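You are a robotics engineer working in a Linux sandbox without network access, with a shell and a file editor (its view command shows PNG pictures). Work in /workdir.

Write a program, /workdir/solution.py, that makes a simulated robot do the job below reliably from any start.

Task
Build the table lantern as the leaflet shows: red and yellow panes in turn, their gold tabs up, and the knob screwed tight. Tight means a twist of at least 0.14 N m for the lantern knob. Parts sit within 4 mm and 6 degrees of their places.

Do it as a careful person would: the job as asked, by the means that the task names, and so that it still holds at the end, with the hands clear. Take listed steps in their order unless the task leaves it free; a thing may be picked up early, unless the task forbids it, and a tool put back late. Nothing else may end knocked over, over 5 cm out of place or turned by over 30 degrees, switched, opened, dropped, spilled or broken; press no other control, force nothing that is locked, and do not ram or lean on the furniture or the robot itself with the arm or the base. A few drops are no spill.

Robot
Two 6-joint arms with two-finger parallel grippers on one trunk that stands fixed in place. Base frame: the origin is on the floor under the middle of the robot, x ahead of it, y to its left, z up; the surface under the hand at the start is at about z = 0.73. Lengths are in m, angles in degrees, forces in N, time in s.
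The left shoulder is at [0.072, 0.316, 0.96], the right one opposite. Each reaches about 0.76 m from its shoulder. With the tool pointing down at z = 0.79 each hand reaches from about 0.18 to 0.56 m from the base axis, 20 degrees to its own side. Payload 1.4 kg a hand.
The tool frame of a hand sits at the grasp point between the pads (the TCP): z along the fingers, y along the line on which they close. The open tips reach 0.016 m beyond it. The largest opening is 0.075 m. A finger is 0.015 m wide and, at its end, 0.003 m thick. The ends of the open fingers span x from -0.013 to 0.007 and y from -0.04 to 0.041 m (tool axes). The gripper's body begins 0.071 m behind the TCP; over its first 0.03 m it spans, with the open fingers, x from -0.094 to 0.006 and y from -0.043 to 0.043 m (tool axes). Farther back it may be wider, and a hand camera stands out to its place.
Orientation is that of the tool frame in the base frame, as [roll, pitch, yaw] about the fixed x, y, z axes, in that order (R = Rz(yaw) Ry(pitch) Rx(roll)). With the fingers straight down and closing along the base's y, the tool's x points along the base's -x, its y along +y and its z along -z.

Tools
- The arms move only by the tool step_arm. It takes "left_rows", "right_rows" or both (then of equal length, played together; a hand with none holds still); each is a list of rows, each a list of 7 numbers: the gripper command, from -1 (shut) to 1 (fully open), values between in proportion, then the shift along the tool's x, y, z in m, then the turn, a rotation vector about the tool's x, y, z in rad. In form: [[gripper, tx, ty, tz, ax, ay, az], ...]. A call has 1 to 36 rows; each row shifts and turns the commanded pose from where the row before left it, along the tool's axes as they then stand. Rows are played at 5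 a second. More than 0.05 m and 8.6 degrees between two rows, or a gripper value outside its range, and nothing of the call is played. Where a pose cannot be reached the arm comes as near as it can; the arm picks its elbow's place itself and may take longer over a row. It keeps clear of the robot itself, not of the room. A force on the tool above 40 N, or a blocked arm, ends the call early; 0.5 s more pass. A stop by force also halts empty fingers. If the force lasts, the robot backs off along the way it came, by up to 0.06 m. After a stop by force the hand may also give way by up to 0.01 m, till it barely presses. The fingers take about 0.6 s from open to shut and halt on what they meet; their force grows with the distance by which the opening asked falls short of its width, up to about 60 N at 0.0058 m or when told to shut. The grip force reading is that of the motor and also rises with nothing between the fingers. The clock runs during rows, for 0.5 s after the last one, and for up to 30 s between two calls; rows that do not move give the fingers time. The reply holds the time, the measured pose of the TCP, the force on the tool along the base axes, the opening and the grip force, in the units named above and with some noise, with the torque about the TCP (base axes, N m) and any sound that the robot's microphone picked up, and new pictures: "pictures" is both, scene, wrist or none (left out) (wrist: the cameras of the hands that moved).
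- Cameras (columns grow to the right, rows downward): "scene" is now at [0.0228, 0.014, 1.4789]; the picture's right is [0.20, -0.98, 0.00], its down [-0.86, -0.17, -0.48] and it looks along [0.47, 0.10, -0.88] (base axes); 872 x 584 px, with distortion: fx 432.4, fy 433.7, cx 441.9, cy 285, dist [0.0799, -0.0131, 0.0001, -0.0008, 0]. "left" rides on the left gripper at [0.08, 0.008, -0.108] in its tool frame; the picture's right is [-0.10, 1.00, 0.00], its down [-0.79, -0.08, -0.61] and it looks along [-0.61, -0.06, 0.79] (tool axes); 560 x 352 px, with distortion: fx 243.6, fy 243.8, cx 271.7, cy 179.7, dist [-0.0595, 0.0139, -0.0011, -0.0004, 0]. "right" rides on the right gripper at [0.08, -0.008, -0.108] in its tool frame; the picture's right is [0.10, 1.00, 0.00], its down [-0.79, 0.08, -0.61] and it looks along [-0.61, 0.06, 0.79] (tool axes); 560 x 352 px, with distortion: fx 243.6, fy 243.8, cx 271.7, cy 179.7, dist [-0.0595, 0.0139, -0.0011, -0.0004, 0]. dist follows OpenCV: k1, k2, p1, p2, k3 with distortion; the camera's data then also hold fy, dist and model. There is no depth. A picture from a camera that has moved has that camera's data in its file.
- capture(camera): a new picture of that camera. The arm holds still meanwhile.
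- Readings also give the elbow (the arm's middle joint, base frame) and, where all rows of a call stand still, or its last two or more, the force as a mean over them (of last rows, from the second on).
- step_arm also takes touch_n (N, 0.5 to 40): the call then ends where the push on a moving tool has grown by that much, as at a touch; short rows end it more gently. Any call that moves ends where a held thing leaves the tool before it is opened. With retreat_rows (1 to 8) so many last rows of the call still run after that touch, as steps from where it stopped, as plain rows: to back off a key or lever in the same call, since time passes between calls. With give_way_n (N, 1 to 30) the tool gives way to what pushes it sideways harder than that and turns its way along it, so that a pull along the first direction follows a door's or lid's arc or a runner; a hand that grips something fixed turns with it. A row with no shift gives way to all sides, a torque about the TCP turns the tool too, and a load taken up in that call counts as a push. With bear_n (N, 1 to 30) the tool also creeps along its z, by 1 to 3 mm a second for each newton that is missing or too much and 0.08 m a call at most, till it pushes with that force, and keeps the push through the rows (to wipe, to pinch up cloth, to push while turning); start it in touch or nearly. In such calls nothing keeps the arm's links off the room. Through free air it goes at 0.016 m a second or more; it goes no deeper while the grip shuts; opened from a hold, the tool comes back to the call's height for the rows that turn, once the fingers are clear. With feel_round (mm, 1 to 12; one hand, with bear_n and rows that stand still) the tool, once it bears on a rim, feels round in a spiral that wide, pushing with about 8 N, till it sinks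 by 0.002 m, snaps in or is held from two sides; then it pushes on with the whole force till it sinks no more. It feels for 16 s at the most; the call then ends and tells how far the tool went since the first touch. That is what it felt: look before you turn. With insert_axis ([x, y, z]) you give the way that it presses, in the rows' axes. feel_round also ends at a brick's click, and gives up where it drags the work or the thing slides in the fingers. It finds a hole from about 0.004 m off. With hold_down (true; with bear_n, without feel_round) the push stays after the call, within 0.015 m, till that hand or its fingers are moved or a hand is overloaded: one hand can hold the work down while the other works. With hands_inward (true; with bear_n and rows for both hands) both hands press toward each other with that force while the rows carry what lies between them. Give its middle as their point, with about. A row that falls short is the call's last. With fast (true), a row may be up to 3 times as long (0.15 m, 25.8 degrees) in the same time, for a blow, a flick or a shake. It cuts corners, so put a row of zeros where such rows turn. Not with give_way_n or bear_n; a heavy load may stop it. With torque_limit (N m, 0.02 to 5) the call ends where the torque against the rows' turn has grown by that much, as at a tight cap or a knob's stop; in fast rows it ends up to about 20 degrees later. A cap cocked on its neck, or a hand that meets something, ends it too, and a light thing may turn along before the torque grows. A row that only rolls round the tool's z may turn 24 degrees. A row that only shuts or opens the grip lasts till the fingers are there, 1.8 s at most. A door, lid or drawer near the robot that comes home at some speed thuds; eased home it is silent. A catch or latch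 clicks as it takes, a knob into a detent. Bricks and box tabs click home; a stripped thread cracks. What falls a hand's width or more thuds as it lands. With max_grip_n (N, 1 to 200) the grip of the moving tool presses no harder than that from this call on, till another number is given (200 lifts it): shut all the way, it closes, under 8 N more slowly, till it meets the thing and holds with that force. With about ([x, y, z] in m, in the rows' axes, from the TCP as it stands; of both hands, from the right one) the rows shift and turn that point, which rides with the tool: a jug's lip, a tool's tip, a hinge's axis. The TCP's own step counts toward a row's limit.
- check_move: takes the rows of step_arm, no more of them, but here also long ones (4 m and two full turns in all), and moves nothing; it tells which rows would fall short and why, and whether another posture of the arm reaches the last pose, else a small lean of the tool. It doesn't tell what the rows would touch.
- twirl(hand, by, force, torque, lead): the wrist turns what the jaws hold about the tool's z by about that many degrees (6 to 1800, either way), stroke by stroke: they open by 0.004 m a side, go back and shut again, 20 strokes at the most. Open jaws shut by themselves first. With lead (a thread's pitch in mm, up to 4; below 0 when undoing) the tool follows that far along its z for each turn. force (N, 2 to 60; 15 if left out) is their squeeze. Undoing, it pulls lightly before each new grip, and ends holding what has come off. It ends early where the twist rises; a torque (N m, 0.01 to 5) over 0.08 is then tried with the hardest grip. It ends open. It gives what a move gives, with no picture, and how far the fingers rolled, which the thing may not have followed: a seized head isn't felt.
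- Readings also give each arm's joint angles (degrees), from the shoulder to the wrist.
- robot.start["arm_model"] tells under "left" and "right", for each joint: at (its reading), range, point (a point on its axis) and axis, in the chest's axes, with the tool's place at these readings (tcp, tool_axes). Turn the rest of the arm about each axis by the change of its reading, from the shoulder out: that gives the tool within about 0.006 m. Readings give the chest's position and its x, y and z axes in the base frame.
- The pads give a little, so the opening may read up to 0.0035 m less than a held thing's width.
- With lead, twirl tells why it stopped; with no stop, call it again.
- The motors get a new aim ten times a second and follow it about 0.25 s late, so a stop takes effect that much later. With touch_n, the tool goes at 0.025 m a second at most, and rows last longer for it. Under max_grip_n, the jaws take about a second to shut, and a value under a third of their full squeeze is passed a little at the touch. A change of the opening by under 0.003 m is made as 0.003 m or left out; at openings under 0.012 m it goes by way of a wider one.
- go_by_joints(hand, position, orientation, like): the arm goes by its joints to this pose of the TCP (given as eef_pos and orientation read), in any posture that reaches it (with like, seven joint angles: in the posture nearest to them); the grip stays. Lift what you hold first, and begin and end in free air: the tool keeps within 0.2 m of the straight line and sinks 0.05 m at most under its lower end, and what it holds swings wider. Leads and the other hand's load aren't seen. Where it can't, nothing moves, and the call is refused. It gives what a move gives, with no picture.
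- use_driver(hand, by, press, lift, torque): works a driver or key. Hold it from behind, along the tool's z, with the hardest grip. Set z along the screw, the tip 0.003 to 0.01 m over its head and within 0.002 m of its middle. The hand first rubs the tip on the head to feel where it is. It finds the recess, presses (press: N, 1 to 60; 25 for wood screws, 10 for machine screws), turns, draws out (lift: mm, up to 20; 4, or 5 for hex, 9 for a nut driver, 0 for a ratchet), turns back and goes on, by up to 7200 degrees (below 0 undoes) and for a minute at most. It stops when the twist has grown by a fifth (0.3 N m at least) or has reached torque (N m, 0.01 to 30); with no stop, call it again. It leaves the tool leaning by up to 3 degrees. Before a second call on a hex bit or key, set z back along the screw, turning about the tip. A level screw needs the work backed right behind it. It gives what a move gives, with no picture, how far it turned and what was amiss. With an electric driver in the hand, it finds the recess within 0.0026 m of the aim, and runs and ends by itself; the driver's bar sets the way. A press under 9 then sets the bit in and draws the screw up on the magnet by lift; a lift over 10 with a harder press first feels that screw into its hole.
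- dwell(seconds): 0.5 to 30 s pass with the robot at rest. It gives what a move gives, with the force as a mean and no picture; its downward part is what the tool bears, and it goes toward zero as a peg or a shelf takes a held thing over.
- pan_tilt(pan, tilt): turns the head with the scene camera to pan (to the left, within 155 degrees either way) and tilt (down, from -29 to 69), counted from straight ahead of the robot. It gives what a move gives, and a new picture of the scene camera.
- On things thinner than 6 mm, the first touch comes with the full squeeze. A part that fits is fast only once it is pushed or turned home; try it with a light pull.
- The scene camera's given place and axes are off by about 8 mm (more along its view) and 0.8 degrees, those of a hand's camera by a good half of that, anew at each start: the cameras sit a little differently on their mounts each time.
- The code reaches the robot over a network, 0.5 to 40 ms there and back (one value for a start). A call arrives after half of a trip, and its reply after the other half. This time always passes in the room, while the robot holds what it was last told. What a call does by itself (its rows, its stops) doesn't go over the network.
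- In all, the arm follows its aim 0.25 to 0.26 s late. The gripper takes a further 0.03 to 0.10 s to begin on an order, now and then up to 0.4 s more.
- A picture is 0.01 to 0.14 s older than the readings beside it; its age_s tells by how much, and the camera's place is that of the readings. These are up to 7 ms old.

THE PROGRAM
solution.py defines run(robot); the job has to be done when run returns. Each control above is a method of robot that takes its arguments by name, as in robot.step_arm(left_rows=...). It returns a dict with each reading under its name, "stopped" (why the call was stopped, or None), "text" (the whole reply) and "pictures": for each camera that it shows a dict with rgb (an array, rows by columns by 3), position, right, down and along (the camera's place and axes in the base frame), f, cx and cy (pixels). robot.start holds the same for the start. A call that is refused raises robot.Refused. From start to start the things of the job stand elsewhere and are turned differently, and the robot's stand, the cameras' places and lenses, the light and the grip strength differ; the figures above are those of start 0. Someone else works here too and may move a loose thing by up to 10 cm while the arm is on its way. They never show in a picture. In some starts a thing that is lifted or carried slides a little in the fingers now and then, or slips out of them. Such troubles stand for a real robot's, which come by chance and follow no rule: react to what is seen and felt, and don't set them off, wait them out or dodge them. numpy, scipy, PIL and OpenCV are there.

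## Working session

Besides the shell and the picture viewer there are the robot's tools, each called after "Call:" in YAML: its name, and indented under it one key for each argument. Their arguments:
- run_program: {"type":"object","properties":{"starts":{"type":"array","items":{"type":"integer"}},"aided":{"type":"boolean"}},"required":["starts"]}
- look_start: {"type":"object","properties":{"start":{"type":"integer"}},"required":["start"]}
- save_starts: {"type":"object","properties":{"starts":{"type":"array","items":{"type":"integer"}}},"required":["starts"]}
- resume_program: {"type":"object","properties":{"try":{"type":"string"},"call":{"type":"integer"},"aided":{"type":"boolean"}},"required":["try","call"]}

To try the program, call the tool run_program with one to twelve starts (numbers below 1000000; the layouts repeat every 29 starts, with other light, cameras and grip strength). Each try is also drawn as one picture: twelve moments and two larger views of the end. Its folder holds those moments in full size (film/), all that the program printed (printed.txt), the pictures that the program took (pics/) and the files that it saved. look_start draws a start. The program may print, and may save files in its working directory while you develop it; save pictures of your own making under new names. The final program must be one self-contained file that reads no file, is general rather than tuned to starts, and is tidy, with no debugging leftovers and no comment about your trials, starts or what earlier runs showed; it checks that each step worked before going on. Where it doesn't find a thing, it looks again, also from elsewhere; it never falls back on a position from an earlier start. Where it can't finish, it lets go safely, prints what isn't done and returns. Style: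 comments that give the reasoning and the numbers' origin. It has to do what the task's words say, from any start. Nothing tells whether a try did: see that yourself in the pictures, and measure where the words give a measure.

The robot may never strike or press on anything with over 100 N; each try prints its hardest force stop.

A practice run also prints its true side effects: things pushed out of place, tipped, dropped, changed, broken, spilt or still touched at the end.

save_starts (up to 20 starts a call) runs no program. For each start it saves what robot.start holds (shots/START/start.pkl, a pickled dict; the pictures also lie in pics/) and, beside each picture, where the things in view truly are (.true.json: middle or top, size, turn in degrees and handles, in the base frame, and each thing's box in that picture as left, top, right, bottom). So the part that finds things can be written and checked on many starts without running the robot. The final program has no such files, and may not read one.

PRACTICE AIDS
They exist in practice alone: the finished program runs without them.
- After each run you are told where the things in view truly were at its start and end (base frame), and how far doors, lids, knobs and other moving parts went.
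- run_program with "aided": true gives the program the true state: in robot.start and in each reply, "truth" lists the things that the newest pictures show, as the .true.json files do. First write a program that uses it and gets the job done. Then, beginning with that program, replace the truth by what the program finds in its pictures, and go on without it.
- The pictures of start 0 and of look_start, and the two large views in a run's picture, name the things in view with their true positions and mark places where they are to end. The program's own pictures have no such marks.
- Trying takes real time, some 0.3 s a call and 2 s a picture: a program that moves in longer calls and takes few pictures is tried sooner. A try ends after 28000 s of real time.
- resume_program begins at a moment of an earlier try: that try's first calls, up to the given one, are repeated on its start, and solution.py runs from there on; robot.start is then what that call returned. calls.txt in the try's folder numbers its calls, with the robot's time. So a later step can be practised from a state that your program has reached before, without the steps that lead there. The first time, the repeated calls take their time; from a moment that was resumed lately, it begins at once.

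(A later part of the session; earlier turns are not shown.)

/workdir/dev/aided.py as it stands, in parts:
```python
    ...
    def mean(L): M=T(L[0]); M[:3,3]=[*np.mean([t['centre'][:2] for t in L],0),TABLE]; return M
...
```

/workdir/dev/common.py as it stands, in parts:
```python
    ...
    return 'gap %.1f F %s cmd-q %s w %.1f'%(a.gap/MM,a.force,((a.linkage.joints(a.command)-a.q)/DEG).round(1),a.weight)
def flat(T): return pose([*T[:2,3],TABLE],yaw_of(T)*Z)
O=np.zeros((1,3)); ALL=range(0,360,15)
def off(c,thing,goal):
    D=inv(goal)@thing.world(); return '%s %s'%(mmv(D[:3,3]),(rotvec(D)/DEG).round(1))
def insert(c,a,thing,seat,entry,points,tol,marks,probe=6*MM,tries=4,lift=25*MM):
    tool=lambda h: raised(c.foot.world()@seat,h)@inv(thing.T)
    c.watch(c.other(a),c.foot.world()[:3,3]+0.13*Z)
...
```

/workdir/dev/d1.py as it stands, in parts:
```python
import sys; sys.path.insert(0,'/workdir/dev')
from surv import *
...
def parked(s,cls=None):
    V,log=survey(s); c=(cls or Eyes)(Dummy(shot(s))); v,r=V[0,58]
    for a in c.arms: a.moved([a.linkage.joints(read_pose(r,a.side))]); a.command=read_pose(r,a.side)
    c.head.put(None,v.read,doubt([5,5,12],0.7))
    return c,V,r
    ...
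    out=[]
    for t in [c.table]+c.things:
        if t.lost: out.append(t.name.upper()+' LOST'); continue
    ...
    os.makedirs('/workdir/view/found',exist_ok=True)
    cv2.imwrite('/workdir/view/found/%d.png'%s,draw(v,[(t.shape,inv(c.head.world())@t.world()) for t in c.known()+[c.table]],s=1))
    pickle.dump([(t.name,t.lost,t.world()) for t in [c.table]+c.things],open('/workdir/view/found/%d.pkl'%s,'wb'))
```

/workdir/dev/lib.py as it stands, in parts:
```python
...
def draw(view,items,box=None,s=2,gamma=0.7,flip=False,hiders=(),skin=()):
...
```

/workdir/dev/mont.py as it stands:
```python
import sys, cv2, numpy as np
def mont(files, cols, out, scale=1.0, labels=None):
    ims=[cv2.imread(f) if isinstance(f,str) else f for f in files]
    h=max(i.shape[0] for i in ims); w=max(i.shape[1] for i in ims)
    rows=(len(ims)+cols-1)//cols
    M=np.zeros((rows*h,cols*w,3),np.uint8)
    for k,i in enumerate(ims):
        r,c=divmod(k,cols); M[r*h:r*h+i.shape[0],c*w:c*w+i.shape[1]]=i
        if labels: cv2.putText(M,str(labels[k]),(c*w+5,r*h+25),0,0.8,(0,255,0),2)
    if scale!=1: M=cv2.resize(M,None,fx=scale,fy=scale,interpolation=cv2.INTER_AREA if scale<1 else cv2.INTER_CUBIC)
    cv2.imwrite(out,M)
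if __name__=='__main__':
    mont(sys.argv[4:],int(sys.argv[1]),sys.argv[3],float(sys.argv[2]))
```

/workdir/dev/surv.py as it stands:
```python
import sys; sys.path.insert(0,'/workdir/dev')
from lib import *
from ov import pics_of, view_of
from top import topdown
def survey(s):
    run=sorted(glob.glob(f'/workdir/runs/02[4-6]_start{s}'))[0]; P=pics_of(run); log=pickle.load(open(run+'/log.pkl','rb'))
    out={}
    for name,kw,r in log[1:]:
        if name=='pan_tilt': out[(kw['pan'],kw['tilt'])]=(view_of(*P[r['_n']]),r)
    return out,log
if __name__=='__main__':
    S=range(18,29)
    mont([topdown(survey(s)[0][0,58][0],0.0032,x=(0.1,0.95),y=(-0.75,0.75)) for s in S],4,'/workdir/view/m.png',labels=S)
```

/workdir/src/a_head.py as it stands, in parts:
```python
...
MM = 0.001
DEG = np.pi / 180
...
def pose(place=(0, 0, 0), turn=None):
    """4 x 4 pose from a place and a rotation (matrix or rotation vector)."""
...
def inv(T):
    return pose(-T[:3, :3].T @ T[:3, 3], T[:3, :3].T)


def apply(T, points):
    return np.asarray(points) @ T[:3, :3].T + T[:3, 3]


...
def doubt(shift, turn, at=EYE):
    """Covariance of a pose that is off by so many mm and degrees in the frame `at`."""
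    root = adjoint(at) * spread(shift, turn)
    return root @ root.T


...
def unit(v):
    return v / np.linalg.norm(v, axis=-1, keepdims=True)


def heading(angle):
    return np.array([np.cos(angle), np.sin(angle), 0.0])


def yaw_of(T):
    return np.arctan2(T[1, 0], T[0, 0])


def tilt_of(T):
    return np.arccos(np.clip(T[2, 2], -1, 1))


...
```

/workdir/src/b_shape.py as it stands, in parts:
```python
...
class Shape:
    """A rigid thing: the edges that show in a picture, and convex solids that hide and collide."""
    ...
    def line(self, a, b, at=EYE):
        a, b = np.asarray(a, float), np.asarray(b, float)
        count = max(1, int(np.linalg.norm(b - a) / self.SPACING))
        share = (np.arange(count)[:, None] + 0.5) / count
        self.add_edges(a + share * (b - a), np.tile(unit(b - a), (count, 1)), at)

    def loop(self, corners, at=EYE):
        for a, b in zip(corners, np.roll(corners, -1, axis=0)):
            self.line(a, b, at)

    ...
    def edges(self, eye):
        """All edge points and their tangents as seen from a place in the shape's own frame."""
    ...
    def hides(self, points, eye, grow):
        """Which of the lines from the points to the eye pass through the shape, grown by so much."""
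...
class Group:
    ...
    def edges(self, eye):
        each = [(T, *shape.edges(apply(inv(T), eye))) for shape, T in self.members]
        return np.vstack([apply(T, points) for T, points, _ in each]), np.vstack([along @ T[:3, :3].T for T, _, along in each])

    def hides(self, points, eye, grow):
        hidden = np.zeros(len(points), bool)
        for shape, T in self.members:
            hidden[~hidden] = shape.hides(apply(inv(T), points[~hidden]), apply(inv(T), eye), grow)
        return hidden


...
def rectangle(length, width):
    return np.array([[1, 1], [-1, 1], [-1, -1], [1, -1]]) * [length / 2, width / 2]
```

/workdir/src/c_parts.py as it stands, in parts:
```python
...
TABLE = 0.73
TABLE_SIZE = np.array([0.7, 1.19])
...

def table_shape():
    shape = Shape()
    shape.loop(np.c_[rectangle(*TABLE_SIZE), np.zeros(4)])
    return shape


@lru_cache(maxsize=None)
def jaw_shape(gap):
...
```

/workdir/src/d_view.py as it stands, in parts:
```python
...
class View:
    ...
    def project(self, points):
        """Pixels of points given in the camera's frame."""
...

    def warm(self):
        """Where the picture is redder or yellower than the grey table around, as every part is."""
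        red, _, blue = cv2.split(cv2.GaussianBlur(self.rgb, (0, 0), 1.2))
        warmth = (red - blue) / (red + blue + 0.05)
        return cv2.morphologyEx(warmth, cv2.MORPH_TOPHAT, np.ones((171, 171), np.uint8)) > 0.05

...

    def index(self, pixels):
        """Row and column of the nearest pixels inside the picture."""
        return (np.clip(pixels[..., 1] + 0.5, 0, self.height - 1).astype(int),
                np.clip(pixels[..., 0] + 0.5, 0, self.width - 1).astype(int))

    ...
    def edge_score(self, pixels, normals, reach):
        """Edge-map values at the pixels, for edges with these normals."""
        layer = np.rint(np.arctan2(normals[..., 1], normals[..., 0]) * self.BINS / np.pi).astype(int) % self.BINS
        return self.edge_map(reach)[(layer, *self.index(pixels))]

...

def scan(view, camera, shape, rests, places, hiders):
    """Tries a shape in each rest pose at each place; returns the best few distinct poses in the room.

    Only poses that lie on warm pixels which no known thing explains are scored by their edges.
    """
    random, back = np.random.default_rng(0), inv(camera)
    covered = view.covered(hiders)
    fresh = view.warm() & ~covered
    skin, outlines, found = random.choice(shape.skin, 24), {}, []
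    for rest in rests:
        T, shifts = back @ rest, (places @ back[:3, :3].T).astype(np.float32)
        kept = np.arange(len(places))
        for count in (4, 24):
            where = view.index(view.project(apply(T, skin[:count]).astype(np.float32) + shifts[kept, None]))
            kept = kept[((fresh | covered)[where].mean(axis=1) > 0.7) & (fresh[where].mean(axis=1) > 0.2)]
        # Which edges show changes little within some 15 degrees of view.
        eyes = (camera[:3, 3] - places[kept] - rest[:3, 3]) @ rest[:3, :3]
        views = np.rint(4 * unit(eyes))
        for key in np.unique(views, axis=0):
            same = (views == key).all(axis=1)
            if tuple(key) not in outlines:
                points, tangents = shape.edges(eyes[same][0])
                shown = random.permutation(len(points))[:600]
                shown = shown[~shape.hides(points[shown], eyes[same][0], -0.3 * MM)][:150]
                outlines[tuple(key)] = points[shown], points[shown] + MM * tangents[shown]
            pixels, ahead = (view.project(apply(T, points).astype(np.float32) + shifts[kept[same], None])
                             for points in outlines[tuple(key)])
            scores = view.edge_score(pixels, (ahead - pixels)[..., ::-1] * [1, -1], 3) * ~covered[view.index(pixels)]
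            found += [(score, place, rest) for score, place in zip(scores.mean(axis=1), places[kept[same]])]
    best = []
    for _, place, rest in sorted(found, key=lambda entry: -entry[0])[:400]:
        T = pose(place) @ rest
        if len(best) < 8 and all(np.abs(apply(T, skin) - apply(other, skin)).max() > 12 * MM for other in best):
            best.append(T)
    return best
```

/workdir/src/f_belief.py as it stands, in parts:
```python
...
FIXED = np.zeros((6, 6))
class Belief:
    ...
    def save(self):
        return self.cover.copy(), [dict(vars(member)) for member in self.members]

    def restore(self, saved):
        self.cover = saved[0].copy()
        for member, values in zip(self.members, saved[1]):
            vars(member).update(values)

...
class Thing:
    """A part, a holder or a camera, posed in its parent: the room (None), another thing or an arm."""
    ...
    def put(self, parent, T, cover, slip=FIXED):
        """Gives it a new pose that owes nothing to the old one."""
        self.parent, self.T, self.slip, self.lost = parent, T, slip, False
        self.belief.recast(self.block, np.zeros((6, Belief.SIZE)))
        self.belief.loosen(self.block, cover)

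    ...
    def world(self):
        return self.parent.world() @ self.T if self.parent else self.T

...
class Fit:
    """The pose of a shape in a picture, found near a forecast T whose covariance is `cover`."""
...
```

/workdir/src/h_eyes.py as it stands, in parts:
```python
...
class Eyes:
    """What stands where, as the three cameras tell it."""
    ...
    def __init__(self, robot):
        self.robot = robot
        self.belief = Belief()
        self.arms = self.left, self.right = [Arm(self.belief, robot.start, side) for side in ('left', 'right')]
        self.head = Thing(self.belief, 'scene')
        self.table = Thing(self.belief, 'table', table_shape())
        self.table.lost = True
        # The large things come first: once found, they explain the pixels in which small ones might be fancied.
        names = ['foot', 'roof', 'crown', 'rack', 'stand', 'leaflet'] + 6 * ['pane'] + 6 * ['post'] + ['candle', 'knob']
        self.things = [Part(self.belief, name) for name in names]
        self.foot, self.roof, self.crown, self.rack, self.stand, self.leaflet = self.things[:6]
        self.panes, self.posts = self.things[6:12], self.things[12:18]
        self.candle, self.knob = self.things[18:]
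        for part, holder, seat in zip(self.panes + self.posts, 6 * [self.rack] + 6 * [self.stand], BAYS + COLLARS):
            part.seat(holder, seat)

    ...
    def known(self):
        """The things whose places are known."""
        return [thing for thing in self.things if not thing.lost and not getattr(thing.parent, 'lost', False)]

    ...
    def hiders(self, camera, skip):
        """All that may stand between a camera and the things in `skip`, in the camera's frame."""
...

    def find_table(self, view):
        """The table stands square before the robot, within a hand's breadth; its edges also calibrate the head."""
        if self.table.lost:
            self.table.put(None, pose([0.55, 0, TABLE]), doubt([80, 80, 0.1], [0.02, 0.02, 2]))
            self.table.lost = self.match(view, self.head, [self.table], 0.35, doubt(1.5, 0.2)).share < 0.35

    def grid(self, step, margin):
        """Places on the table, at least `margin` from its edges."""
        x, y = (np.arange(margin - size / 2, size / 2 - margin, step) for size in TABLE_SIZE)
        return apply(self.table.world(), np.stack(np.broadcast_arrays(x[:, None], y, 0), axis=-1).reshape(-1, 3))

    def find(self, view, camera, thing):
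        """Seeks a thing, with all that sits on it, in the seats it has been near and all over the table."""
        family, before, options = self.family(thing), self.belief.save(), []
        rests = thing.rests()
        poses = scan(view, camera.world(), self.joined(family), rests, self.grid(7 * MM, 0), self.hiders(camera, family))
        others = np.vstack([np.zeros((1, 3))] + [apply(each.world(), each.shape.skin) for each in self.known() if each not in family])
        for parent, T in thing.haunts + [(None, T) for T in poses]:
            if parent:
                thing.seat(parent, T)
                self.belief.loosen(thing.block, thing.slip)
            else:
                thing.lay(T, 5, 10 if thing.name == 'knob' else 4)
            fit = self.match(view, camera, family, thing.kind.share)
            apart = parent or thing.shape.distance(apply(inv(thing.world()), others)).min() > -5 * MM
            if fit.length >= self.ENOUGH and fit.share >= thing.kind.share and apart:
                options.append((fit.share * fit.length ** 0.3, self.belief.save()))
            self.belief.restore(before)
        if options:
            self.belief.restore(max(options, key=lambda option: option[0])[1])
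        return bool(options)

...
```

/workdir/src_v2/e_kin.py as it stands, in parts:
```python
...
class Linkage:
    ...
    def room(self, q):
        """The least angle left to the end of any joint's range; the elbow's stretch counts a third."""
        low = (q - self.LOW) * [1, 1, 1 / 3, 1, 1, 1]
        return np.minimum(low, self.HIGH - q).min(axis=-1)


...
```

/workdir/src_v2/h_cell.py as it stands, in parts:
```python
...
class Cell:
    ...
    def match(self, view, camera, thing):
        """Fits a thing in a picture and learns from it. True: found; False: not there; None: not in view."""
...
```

View /workdir/view/found/6.png

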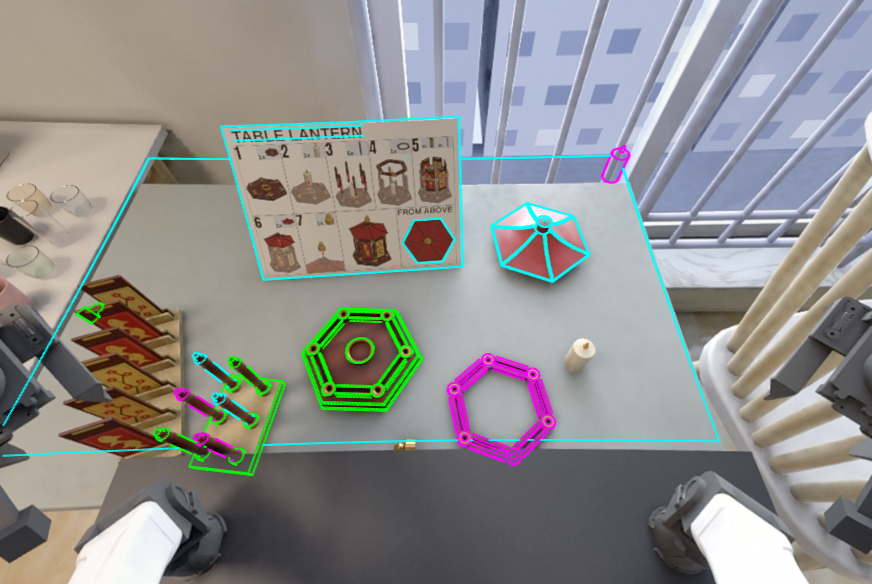

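View /workdir/view/found/22.png

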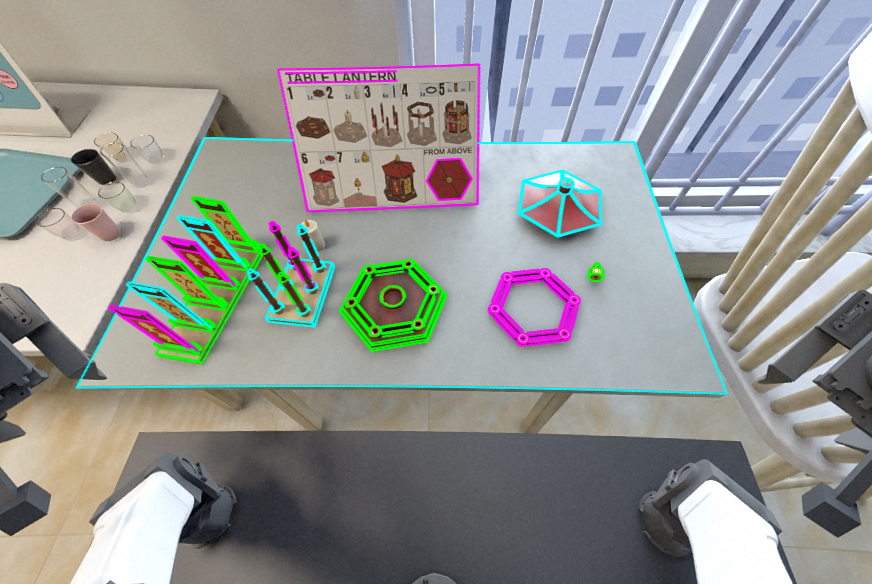

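```bash
cd /workdir && python3 - <<'E'
import re
s=open('src/c_parts.py').read()
s=s.replace('''def table_shape():
    shape = Shape()
    shape.loop(np.c_[rectangle(*TABLE_SIZE), np.zeros(4)])
    return shape
''','''def table_shape():
    """The far edge and the two sides; the near edge may lie under the robot's platform."""
    shape, corners = Shape(), np.c_[rectangle(*TABLE_SIZE), np.zeros(4)]
    for a, b in ((1, 0), (0, 3), (3, 2)):
        shape.line(corners[a], corners[b])
    return shape
''')
open('src/c_parts.py','w').write(s)
E
cat > dev/d2.py <<'E'
import sys; sys.path.insert(0,'/workdir/dev')
from d1 import *
ims=[]
for s in range(29):
    c,V,r=parked(s); v=V[0,58][0]
    c.table.put(None, pose([0.55, 0, TABLE]), doubt([80, 80, 0.1], [0.02, 0.02, 2]))
    f=c.match(v,c.head,[c.table],0.35,doubt(1.5,0.2)); T=c.table.world()
    tr=[u for u in r['truth'] if 'table' in u['name'] and 'lantern' not in u['name']]
    print(s,'%.2f'%f.share,(T[:2,3]/MM).round(),'%.1f'%(yaw_of(T)/DEG),[(u['name'],u['centre']) for u in tr])
    ims.append(cv2.resize(draw(v,[(c.table.shape,inv(c.head.world())@T)],s=1),None,fx=.4,fy=.4,interpolation=cv2.INTER_AREA))
mont(ims,6,'/workdir/view/m.png',labels=range(29))
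print([u['name'] for u in r['truth']])
E
python3 dev/d2.py
```

```text
0 0.77 [567.  68.] -0.6 []
1 0.81 [512.  24.] 0.1 []
2 0.87 [566.  17.] -0.4 []
3 0.80 [516.  19.] -0.3 []
4 0.76 [561. -80.] -0.1 []
5 0.81 [514.  18.] 0.1 []
6 0.62 [547. 133.] 0.5 []
7 0.82 [525.  22.] 0.2 []
8 0.74 [619.  66.] -0.2 []
9 0.77 [609. -38.] -0.3 []
10 0.81 [560.  59.] -0.2 []
11 0.83 [567. -22.] 0.3 []
12 0.82 [511. -30.] -0.2 []
13 0.75 [624. -79.] 0.1 []
14 0.83 [512. -75.] 0.3 []
15 0.80 [556.  75.] 0.5 []
16 0.82 [521. -24.] 0.5 []
17 0.76 [516.  14.] -0.4 []
18 0.82 [559. -36.] -1.2 []
19 0.81 [516. -32.] 0.1 []
20 0.82 [522. -81.] 0.3 []
21 0.74 [553.  82.] 0.2 []
22 0.78 [601.  82.] -0.7 []
23 0.80 [511.  21.] 0.4 []
24 0.71 [566. 115.] 0.2 []
25 0.83 [508.  20.] -0.4 []
26 0.77 [617.  14.] -0.2 []
27 0.80 [515. 110.] -0.5 []
28 0.78 [511.  72.] 0.3 []
['lantern foot', 'battery candle', 'lantern post', 'lantern post', 'lantern post', 'lantern post', 'lantern post', 'lantern post', 'fish pane', 'blossom pane', 'fish pane', 'blossom pane', 'fish pane', 'blossom pane', 'crown frame', 'lantern roof']
```

View /workdir/view/m.png

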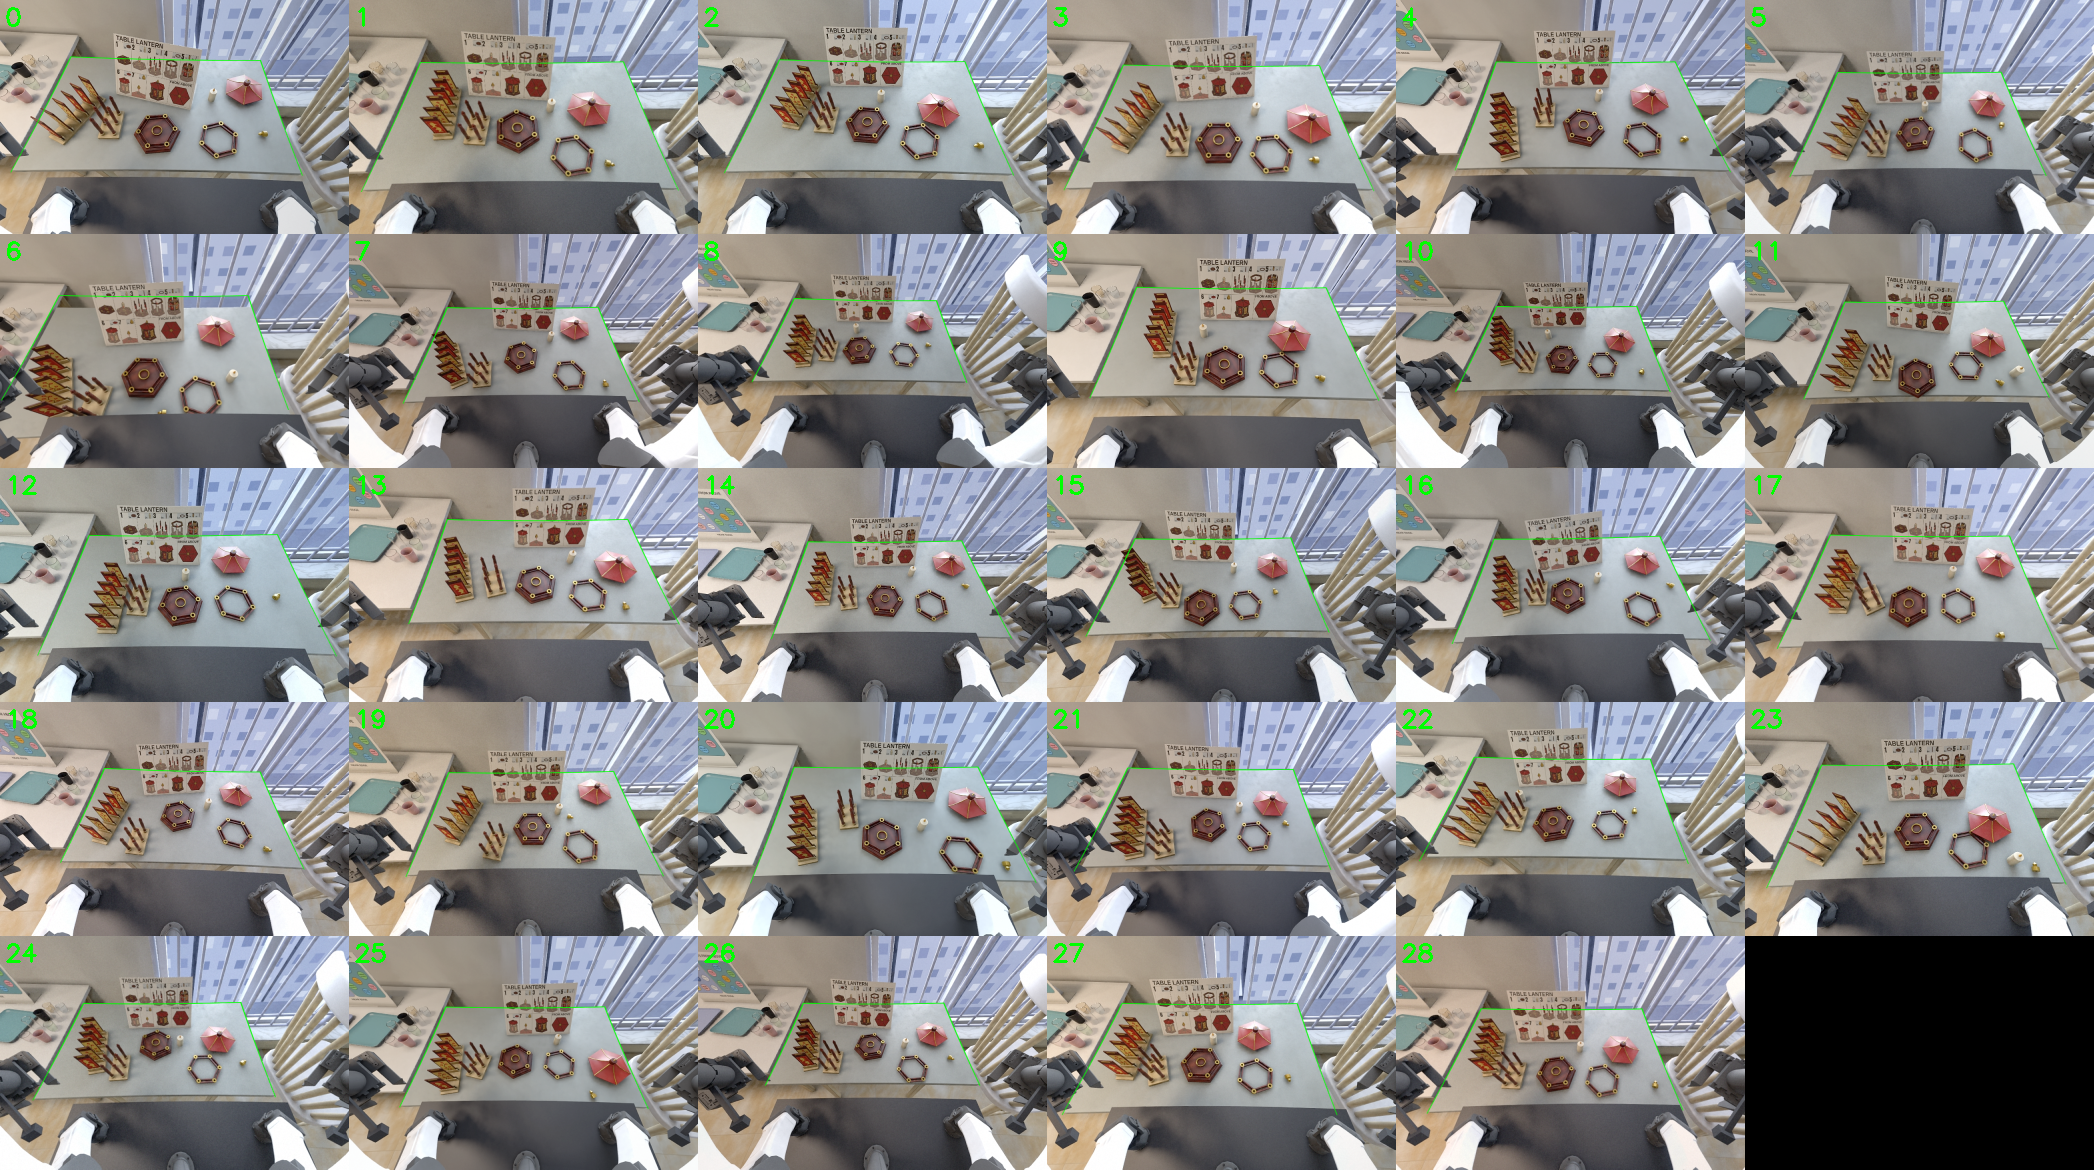

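```bash
cd /workdir && cat > dev/d2.py <<'E'
import sys; sys.path.insert(0,'/workdir/dev')
from d1 import *
for s in [6,0,4,8,24,27,20]:
    c,V,r=parked(s); v=V[0,58][0]; out=[]
    for x in np.arange(0.42,0.7,0.05):
        b=c.belief.save()
        c.table.put(None, pose([x, 0, TABLE]), doubt([20, 80, 0.1], [0.02, 0.02, 2]))
        f=c.match(v,c.head,[c.table],0.35,doubt(1.5,0.2)); T=c.table.world()
        out.append('%.2f %s'%(f.share,(T[:2,3]/MM).round())); c.belief.restore(b)
    print(s,out)
E
python3 dev/d2.py
```

```text
6 ['0.75 [441. 135.]', '0.74 [456. 128.]', '0.62 [544. 133.]', '0.62 [549. 134.]', '0.58 [649. 127.]', '0.58 [658. 122.]']
0 ['0.50 [433.  74.]', '0.73 [546.  77.]', '0.76 [562.  68.]', '0.77 [567.  68.]', '0.77 [573.  68.]', '0.62 [671.  76.]']
4 ['0.68 [535. -55.]', '0.76 [550. -80.]', '0.76 [556. -80.]', '0.76 [562. -80.]', '0.76 [568. -80.]', '0.64 [661. -73.]']
8 ['0.44 [405.  82.]', '0.51 [434.  52.]', '0.73 [598.  75.]', '0.74 [614.  66.]', '0.74 [620.  65.]', '0.74 [626.  65.]']
24 ['0.47 [477. 105.]', '0.72 [555. 116.]', '0.73 [560. 115.]', '0.71 [566. 115.]', '0.71 [572. 114.]', '0.63 [727. 138.]']
27 ['0.80 [505. 110.]', '0.80 [510. 110.]', '0.80 [515. 110.]', '0.80 [521. 110.]', '0.80 [527. 110.]', '0.58 [707.  88.]']
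20 ['0.78 [502. -69.]', '0.82 [516. -81.]', '0.82 [521. -81.]', '0.82 [527. -81.]', '0.58 [639. -80.]', '0.58 [690. -83.]']
```

```bash
cd /workdir && python3 - <<'E'
s=open('src/h_eyes.py').read()
s=s.replace('''        self.table = Thing(self.belief, 'table', table_shape())
        self.table.lost = True
''','''        self.table = None       # the pose of the table's top
''')
a=s.index('    def find_table'); b=s.index('    def grid')
s=s[:a]+'''    def find_table(self, view):
        """The table stands square before the robot; the window's rails look like its edge, so several distances are tried."""
        fits = [Fit(view, table_shape(), inv(view.read) @ pose([x, 0, TABLE]), doubt([20, 80, 12], [0.7, 0.7, 2]), self.hiders(self.head, []))
                for x in np.arange(0.42, 0.7, 0.05)]
        best = max(fits, key=lambda fit: fit.share)
        if best.share > 0.4:
            self.table = flat(view.read @ best.pose())

'''+s[b:]
s=s.replace('return apply(self.table.world(), np.stack','return apply(self.table, np.stack')
s=s.replace('self.grid(7 * MM, 0)','self.grid(7 * MM, -20 * MM)')
open('src/h_eyes.py','w').write(s)
s=open('src/e_parts_how.py').read()
s+='''

def flat(T):
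    """The pose on the table below T, with the same heading."""
    return pose([*T[:2, 3], TABLE], yaw_of(T) * Z)
'''
open('src/e_parts_how.py','w').write(s)
s=open('dev/d1.py').read()
s=s.replace('[c.table]+c.things','c.things').replace('c.known()+[c.table]','c.known()').replace("pickle.dump([(t.name,t.lost,t.world()) for t in c.things],","pickle.dump([('table',False,c.table)]+[(t.name,t.lost,t.world()) for t in c.things]+[('head',False,c.head.world())],")
open('dev/d1.py','w').write(s)
E
export OMP_NUM_THREADS=1 OPENBLAS_NUM_THREADS=1
(python3 dev/d1.py $(seq 0 2 28) > /tmp/a.txt 2>&1 &) ; timeout 570 python3 dev/d1.py $(seq 1 2 27) > /tmp/b.txt 2>&1; sleep 20; cat /tmp/a.txt /tmp/b.txt | sort -n
```

```text
0 37s foo 0.81 12|roo 0.78 25|cro 0.93 18|rac 0.63|sta 0.72|lea 0.86|can 0.86 21|kno 0.90 post min 0.72 max 14 pane min 0.00 max 60
1 34s foo 0.78 9|roo 0.68 10|cro 0.87 10|rac 0.67|sta 0.62|lea 0.84|can 0.90 9|kno 0.91 post min 0.79 max 10 pane min 0.64 max 10
2 32s foo 0.82 7|roo 0.75 10|cro 0.92 9|rac 0.69|sta 0.66|lea 0.91|can 0.92 9|kno 0.93 post min 0.86 max 6 pane min 0.65 max 8
3 37s foo 0.78 12|roo 0.72 15|cro 0.88 13|rac 0.75|sta 0.65|lea 0.84|can 0.78 13|kno 0.88 post min 0.77 max 10 pane min 0.70 max 10
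4 24s foo 0.82 15|roo 0.80 14|cro 0.92 14|rac 0.67|sta 0.68|lea 0.95|can 0.91 15|kno 0.97 post min 0.70 max 17 pane min 0.76 max 17
5 31s foo 0.77 8|roo 0.76 9|cro 0.82 9|rac 0.81|sta 0.66|lea 0.87|CANDLE LOST|kno 0.94 post min 0.74 max 9 pane min 0.66 max 10
6 23s foo 0.72 18|roo 0.72 18|cro 0.85 18|rac 0.75|STAND LOST|lea 0.84|can 0.83 16|kno 0.57 post min 0.00 max 422 pane min 0.60 max 21
7 31s foo 0.74 9|roo 0.81 17|cro 0.88 12|rac 0.72|sta 0.67|lea 0.87|can 0.87 14|kno 0.89 post min 0.75 max 8 pane min 0.69 max 9
8 43s foo 0.76 4|roo 0.79 7|cro 0.79 5|rac 0.74|sta 0.63|lea 0.95|can 0.95 4|kno 0.78 post min 0.71 max 2 pane min 0.62 max 3
9 25s foo 0.80 11|roo 0.78 15|cro 0.93 14|rac 0.64|sta 0.66|lea 0.90|can 0.94 12|kno 0.87 post min 0.83 max 11 pane min 0.71 max 13
10 40s foo 0.71 15|roo 0.82 19|cro 0.86 13|rac 0.75|sta 0.68|lea 0.94|can 0.94 18|kno 0.94 post min 0.70 max 17 pane min 0.67 max 20
11 27s foo 0.73 9|roo 0.80 11|cro 0.87 9|rac 0.79|sta 0.65|lea 0.86|can 0.84 11|kno 0.86 post min 0.79 max 11 pane min 0.70 max 14
12 25s foo 0.79 17|roo 0.72 20|cro 0.88 19|rac 0.75|sta 0.70|lea 0.86|can 0.97 17|kno 0.97 post min 0.78 max 15 pane min 0.70 max 14
13 29s foo 0.77 11|roo 0.76 14|cro 0.89 13|rac 0.59|sta 0.84|lea 0.89|can 0.85 12|kno 0.88 post min 0.77 max 10 pane min 0.60 max 8
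14 28s foo 0.81 10|roo 0.84 12|cro 0.89 11|rac 0.66|sta 0.75|lea 0.90|can 0.92 10|kno 0.74 post min 0.78 max 10 pane min 0.68 max 12
15 38s foo 0.72 17|roo 0.78 9|cro 0.89 14|rac 0.67|sta 0.65|lea 0.91|can 0.92 13|kno 0.96 post min 0.83 max 20 pane min 0.82 max 25
16 24s foo 0.73 16|roo 0.77 21|cro 0.88 16|rac 0.68|sta 0.65|lea 0.87|can 0.90 17|kno 0.88 post min 0.76 max 16 pane min 0.67 max 18
17 34s foo 0.70 12|roo 0.74 14|cro 0.88 11|rac 0.68|sta 0.89|lea 0.85|can 0.84 12|kno 0.79 post min 0.67 max 12 pane min 0.66 max 13
18 33s foo 0.81 10|roo 0.78 22|cro 0.88 15|rac 0.79|sta 0.68|lea 0.92|can 0.94 15|kno 0.94 post min 0.78 max 8 pane min 0.71 max 15
19 36s foo 0.80 7|roo 0.78 6|cro 0.89 6|rac 0.79|sta 0.58|lea 0.87|can 0.84 4|kno 0.64 post min 0.73 max 9 pane min 0.72 max 10
20 31s foo 0.76 6|roo 0.81 8|cro 0.93 7|rac 0.68|sta 0.79|lea 0.85|can 0.90 7|kno 0.86 post min 0.76 max 7 pane min 0.71 max 6
21 31s foo 0.73 2|roo 0.77 5|cro 0.88 3|rac 0.73|sta 0.63|lea 0.86|can 0.89 4|kno 0.95 post min 0.78 max 2 pane min 0.65 max 3
22 28s foo 0.81 2|roo 0.74 14|cro 0.88 9|rac 0.77|sta 0.71|lea 0.91|can 0.60 902|kno 0.99 post min 0.76 max 4 pane min 0.69 max 8
23 40s foo 0.85 12|roo 0.79 9|cro 0.88 10|rac 0.77|sta 0.72|lea 0.87|can 0.86 8|kno 0.90 post min 0.79 max 13 pane min 0.78 max 15
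24 39s foo 0.72 9|roo 0.78 9|cro 0.82 9|rac 0.67|sta 0.61|lea 0.90|can 0.84 8|kno 0.82 post min 0.74 max 10 pane min 0.61 max 11
25 38s foo 0.77 14|roo 0.78 15|cro 0.84 16|rac 0.77|sta 0.70|lea 0.88|can 0.86 16|kno 0.75 post min 0.71 max 13 pane min 0.62 max 13
26 42s foo 0.75 17|roo 0.83 22|cro 0.83 15|rac 0.75|sta 0.67|lea 0.94|can 0.93 18|kno 0.79 post min 0.75 max 16 pane min 0.66 max 20
27 41s foo 0.74 13|roo 0.78 16|cro 0.89 13|rac 0.71|sta 0.68|lea 0.86|can 0.98 15|kno 0.94 post min 0.73 max 16 pane min 0.68 max 18
28 42s foo 0.74 19|roo 0.76 14|cro 0.84 16|rac 0.64|sta 0.68|lea 0.87|can 0.66 575|kno 0.94 post min 0.69 max 22 pane min 0.63 max 25
```

```bash
cd /workdir && python3 - <<'E'
import sys; sys.path.insert(0,'dev')
from mont import mont
import cv2
mont([cv2.imread('view/found/%d.png'%s)[60:500] for s in (0,5,6,22,28,19)],2,'view/m.png',labels=(0,5,6,22,28,19))
E
```

```text
(no output)
```

View /workdir/view/m.png

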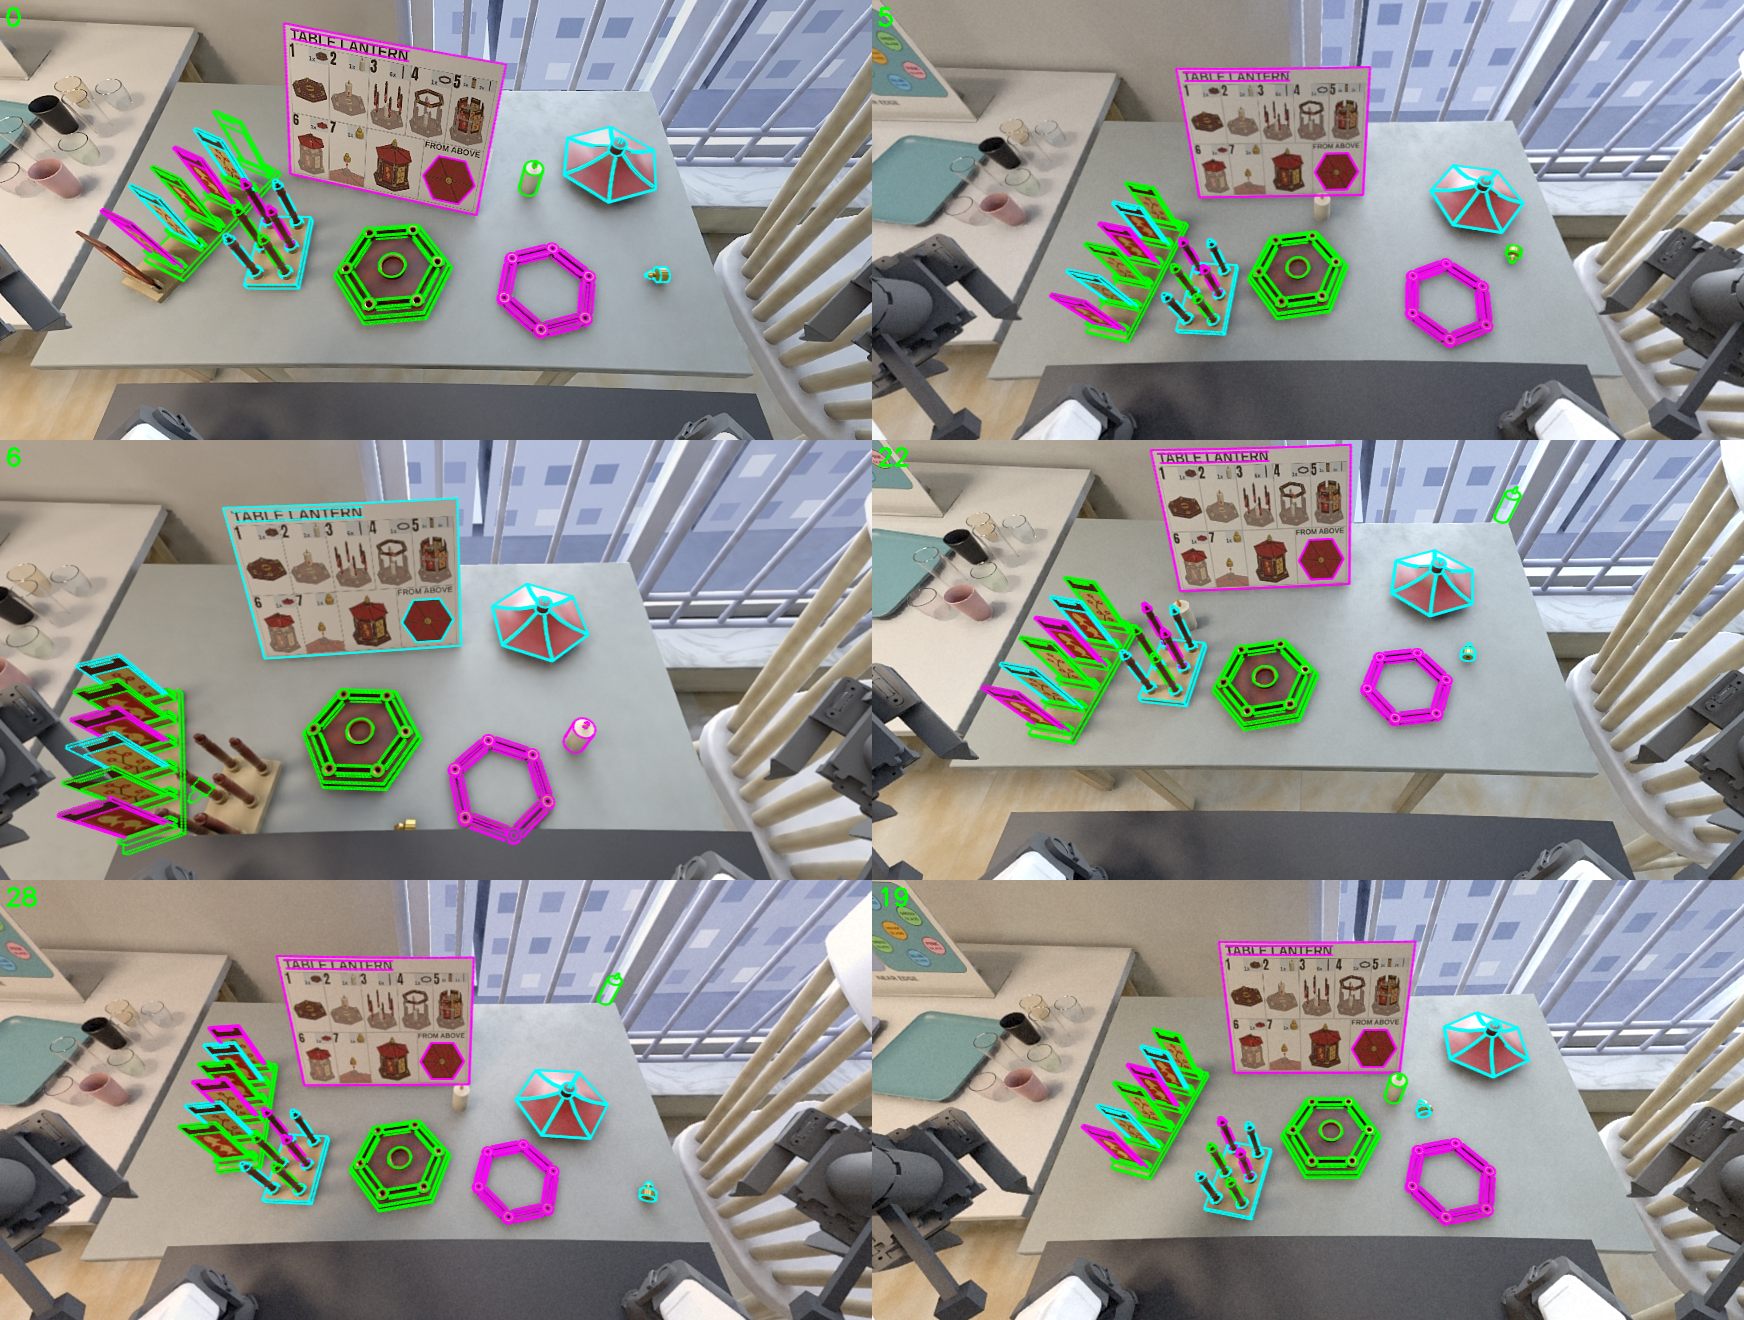

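```bash
cd /workdir && python3 - <<'E'
s=open('src/d_view.py').read()
a=s.index('    def warm(self)'); b=s.index('    def index(self')
s=s[:a]+'''    def warm(self, table):
        """Where the picture is redder or yellower than the grey table (these pixels), as every part is."""
        red, _, blue = cv2.split(cv2.GaussianBlur(self.rgb, (0, 0), 1.2))
        warmth = (red - blue) / (red + blue + 0.05)
        local = cv2.morphologyEx(warmth, cv2.MORPH_TOPHAT, np.ones((171, 171), np.uint8))
        return (local > 0.05) & (warmth > np.median(warmth[self.index(table)]) + 0.03)

    def depths(self, hiders):
        """How far off the known shapes are in the pixels that they take up, with a rim of two; 9 m elsewhere."""
        depth = np.full((self.height, self.width), 9, np.float32)
        solids = [apply(T, corners) for shape, T, _ in hiders for corners in shape.solids]
        for seen in sorted(solids, key=lambda seen: -seen[:, 2].mean()):
            if seen[:, 2].min() > 0.02:
                cv2.fillConvexPoly(depth, cv2.convexHull(np.rint(self.project(seen)).astype(np.int32)), seen[:, 2].mean())
        depth[[0, -1]] = depth[:, [0, -1]] = 0
        return cv2.erode(depth, np.ones((5, 5), np.uint8))

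'''+s[b:]
a=s.index('def scan(')
s=s[:a]+'''def scan(view, camera, shape, rests, places, hiders):
    """Tries a shape in each rest pose at each place; returns the best few distinct poses in the room.

    Only poses that lie on warm pixels which no known thing explains are scored by their edges.
    """
    random, back = np.random.default_rng(0), inv(camera)
    depths, table = view.depths(hiders), view.project(apply(back, places))
    covered = depths < 9
    bare = table[~covered[view.index(table)]]
    if len(bare) < 100:
        return []
    fresh = view.warm(bare) & ~covered
    skin, outlines, found = random.choice(shape.skin, 32), {}, []
    for rest in rests:
        T, shifts = back @ rest, (places @ back[:3, :3].T).astype(np.float32)
        kept = np.arange(len(places))
        for count in (6, 32):
            where = view.index(view.project(apply(T, skin[:count]).astype(np.float32) + shifts[kept, None]))
            filled = (fresh | covered)[where].mean(axis=1)
            good = (filled > 0.65) & (fresh[where].mean(axis=1) > 0.15)
            kept, filled = kept[good], filled[good]
        # Which edges show changes little within some 15 degrees of view.
        eyes = (camera[:3, 3] - places[kept] - rest[:3, 3]) @ rest[:3, :3]
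        views = np.rint(4 * unit(eyes))
        for key in np.unique(views, axis=0):
            same = (views == key).all(axis=1)
            if tuple(key) not in outlines:
                points, tangents = shape.edges(eyes[same][0])
                shown = random.permutation(len(points))[:600]
                shown = shown[~shape.hides(points[shown], eyes[same][0], -0.3 * MM)][:150]
                outlines[tuple(key)] = points[shown], points[shown] + MM * tangents[shown]
            seen, ahead = (apply(T, points).astype(np.float32) + shifts[kept[same], None] for points in outlines[tuple(key)])
            pixels = view.project(seen)
            shows = seen[..., 2] < depths[view.index(pixels)]
            scores = view.edge_score(pixels, (view.project(ahead) - pixels)[..., ::-1] * [1, -1], 3) * shows
            scores = scores.mean(axis=1) / np.sqrt(shows.mean(axis=1) + 0.01) + 0.1 * filled[same]
            found += [(score, place, rest) for score, place in zip(scores, places[kept[same]])]
    best, apart = [], max(12 * MM, 0.1 * np.ptp(skin, axis=0).max())
    for _, place, rest in sorted(found, key=lambda entry: -entry[0])[:600]:
        T = pose(place) @ rest
        if len(best) < 8 and all(np.abs(apply(T, skin) - apply(other, skin)).max() > apart for other in best):
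            best.append(T)
    return best


'''
open('src/d_view.py','w').write(s)
E
export OMP_NUM_THREADS=1 OPENBLAS_NUM_THREADS=1
(python3 dev/d1.py 0 5 6 > /tmp/a.txt 2>&1 &) ; timeout 570 python3 dev/d1.py 22 28 19 > /tmp/b.txt 2>&1; sleep 10; cat /tmp/a.txt /tmp/b.txt | sort -n
```

```text
0 33s foo 0.81 13|roo 0.78 25|cro 0.93 18|rac 0.62|sta 0.76|lea 0.85|can 0.85 21|kno 0.90 post min 0.77 max 14 pane min 0.00 max 59
5 29s foo 0.77 14|roo 0.73 14|cro 0.82 12|rac 0.81|sta 0.63|lea 0.89|can 0.94 14|kno 0.94 post min 0.72 max 15 pane min 0.67 max 16
6 27s foo 0.72 13|roo 0.71 13|cro 0.85 13|rac 0.75|sta 0.64|lea 0.84|can 0.84 12|kno 0.52 post min 0.73 max 14 pane min 0.61 max 15
19 34s foo 0.81 21|roo 0.78 26|cro 0.89 21|rac 0.79|sta 0.54|lea 0.87|can 0.83 22|kno 0.93 post min 0.72 max 20 pane min 0.72 max 20
22 30s foo 0.81 7|roo 0.72 15|cro 0.88 13|rac 0.78|sta 0.70|lea 0.91|can 0.95 3|kno 0.99 post min 0.74 max 8 pane min 0.72 max 13
28 34s foo 0.74 6|roo 0.79 3|cro 0.84 6|rac 0.67|sta 0.71|lea 0.85|can 0.91 4|kno 0.95 post min 0.72 max 8 pane min 0.66 max 9
```

```bash
cd /workdir && cat > dev/d3.py <<'E'
import sys; sys.path.insert(0,'/workdir/dev')
from d1 import *
s=int(sys.argv[1]); name=sys.argv[2]
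c,V,r=parked(s); v=V[0,58][0]
c.find_table(v)
m=Eyes.match
def match(self,view,camera,things,share,noise=FIXED):
    T=things[0].world(); f=m(self,view,camera,things,share,noise)
    if things[0].name==name: print((T[:3,3]/MM).round(),round(yaw_of(T)/DEG),round(tilt_of(T)/DEG),'->',(things[0].world()[:3,3]/MM).round(),round(yaw_of(things[0].world())/DEG),'%.2f %d'%(f.share,f.length))
    return f
Eyes.match=match
for t in c.things:
    if t.parent is None: t0=time.time(); c.find(v,c.head,t); print(t.name,'%.1f s'%(time.time()-t0))
    if t.name==name: break
print([ (u['name'],u['centre'],u['yaw']) for u in r['truth'] if 'pane' in u['name']])
E
python3 dev/d3.py 0 rack; python3 dev/d3.py 6 knob | tail -12
```

```text
foot 2.5 s
roof 2.2 s
crown 1.9 s
[481. 475. 730.] 62 0 -> [480. 473. 730.] 64 0.52 3884
[439. 496. 730.] 62 0 -> [439. 496. 730.] 62 0.39 4291
[522. 446. 730.] 62 0 -> [522. 449. 730.] 63 0.62 3700
[488. 488. 730.] 56 0 -> [484. 480. 730.] 63 0.54 3888
[466. 461. 730.] 69 0 -> [472. 468. 730.] 64 0.52 3884
[529. 460. 730.] 56 0 -> [526. 454. 730.] 63 0.60 3696
[466. 454. 730.] 59 0 -> [472. 464. 730.] 64 0.53 3910
[390. 518. 730.] 62 0 -> [390. 518. 730.] 62 0.38 3931
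rack 5.8 s
[('fish pane', [0.364, 0.531, 0.82], -116.0), ('blossom pane', [0.407, 0.511, 0.82], -116.0), ('fish pane', [0.497, 0.467, 0.82], -116.0), ('blossom pane', [0.454, 0.488, 0.82], -116.0), ('fish pane', [0.542, 0.446, 0.82], -116.0), ('blossom pane', [0.587, 0.424, 0.82], -116.0)]
leaflet 2.4 s
candle 1.7 s
[298. -91. 744.] 0 90 -> [300. -93. 744.] -13 0.54 89
[ 298. -169.  744.] 0 90 -> [ 298. -169.  744.] 0 0.37 88
[298. -99. 744.] 0 90 -> [298. -99. 744.] 0 0.50 90
[ 324. -110.  744.] 0 90 -> [ 324. -110.  744.] 0 0.46 84
[ 407. -482.  744.] 0 90 -> [ 407. -482.  744.] 0 0.21 98
[ 313. -140.  744.] 0 90 -> [ 313. -140.  744.] 0 0.49 90
[ 529. -144.  744.] 0 90 -> [ 529. -144.  744.] 0 0.30 35
[ 551. -146.  744.] 0 90 -> [ 551. -146.  744.] 0 0.30 45
knob 0.8 s
[('fish pane', [0.196, 0.467, 0.82], -71.0), ('blossom pane', [0.24, 0.483, 0.82], -71.0), ('fish pane', [0.335, 0.516, 0.82], -71.0), ('blossom pane', [0.29, 0.5, 0.82], -71.0), ('fish pane', [0.382, 0.532, 0.82], -71.0), ('blossom pane', [0.429, 0.548, 0.82], -71.0)]
```

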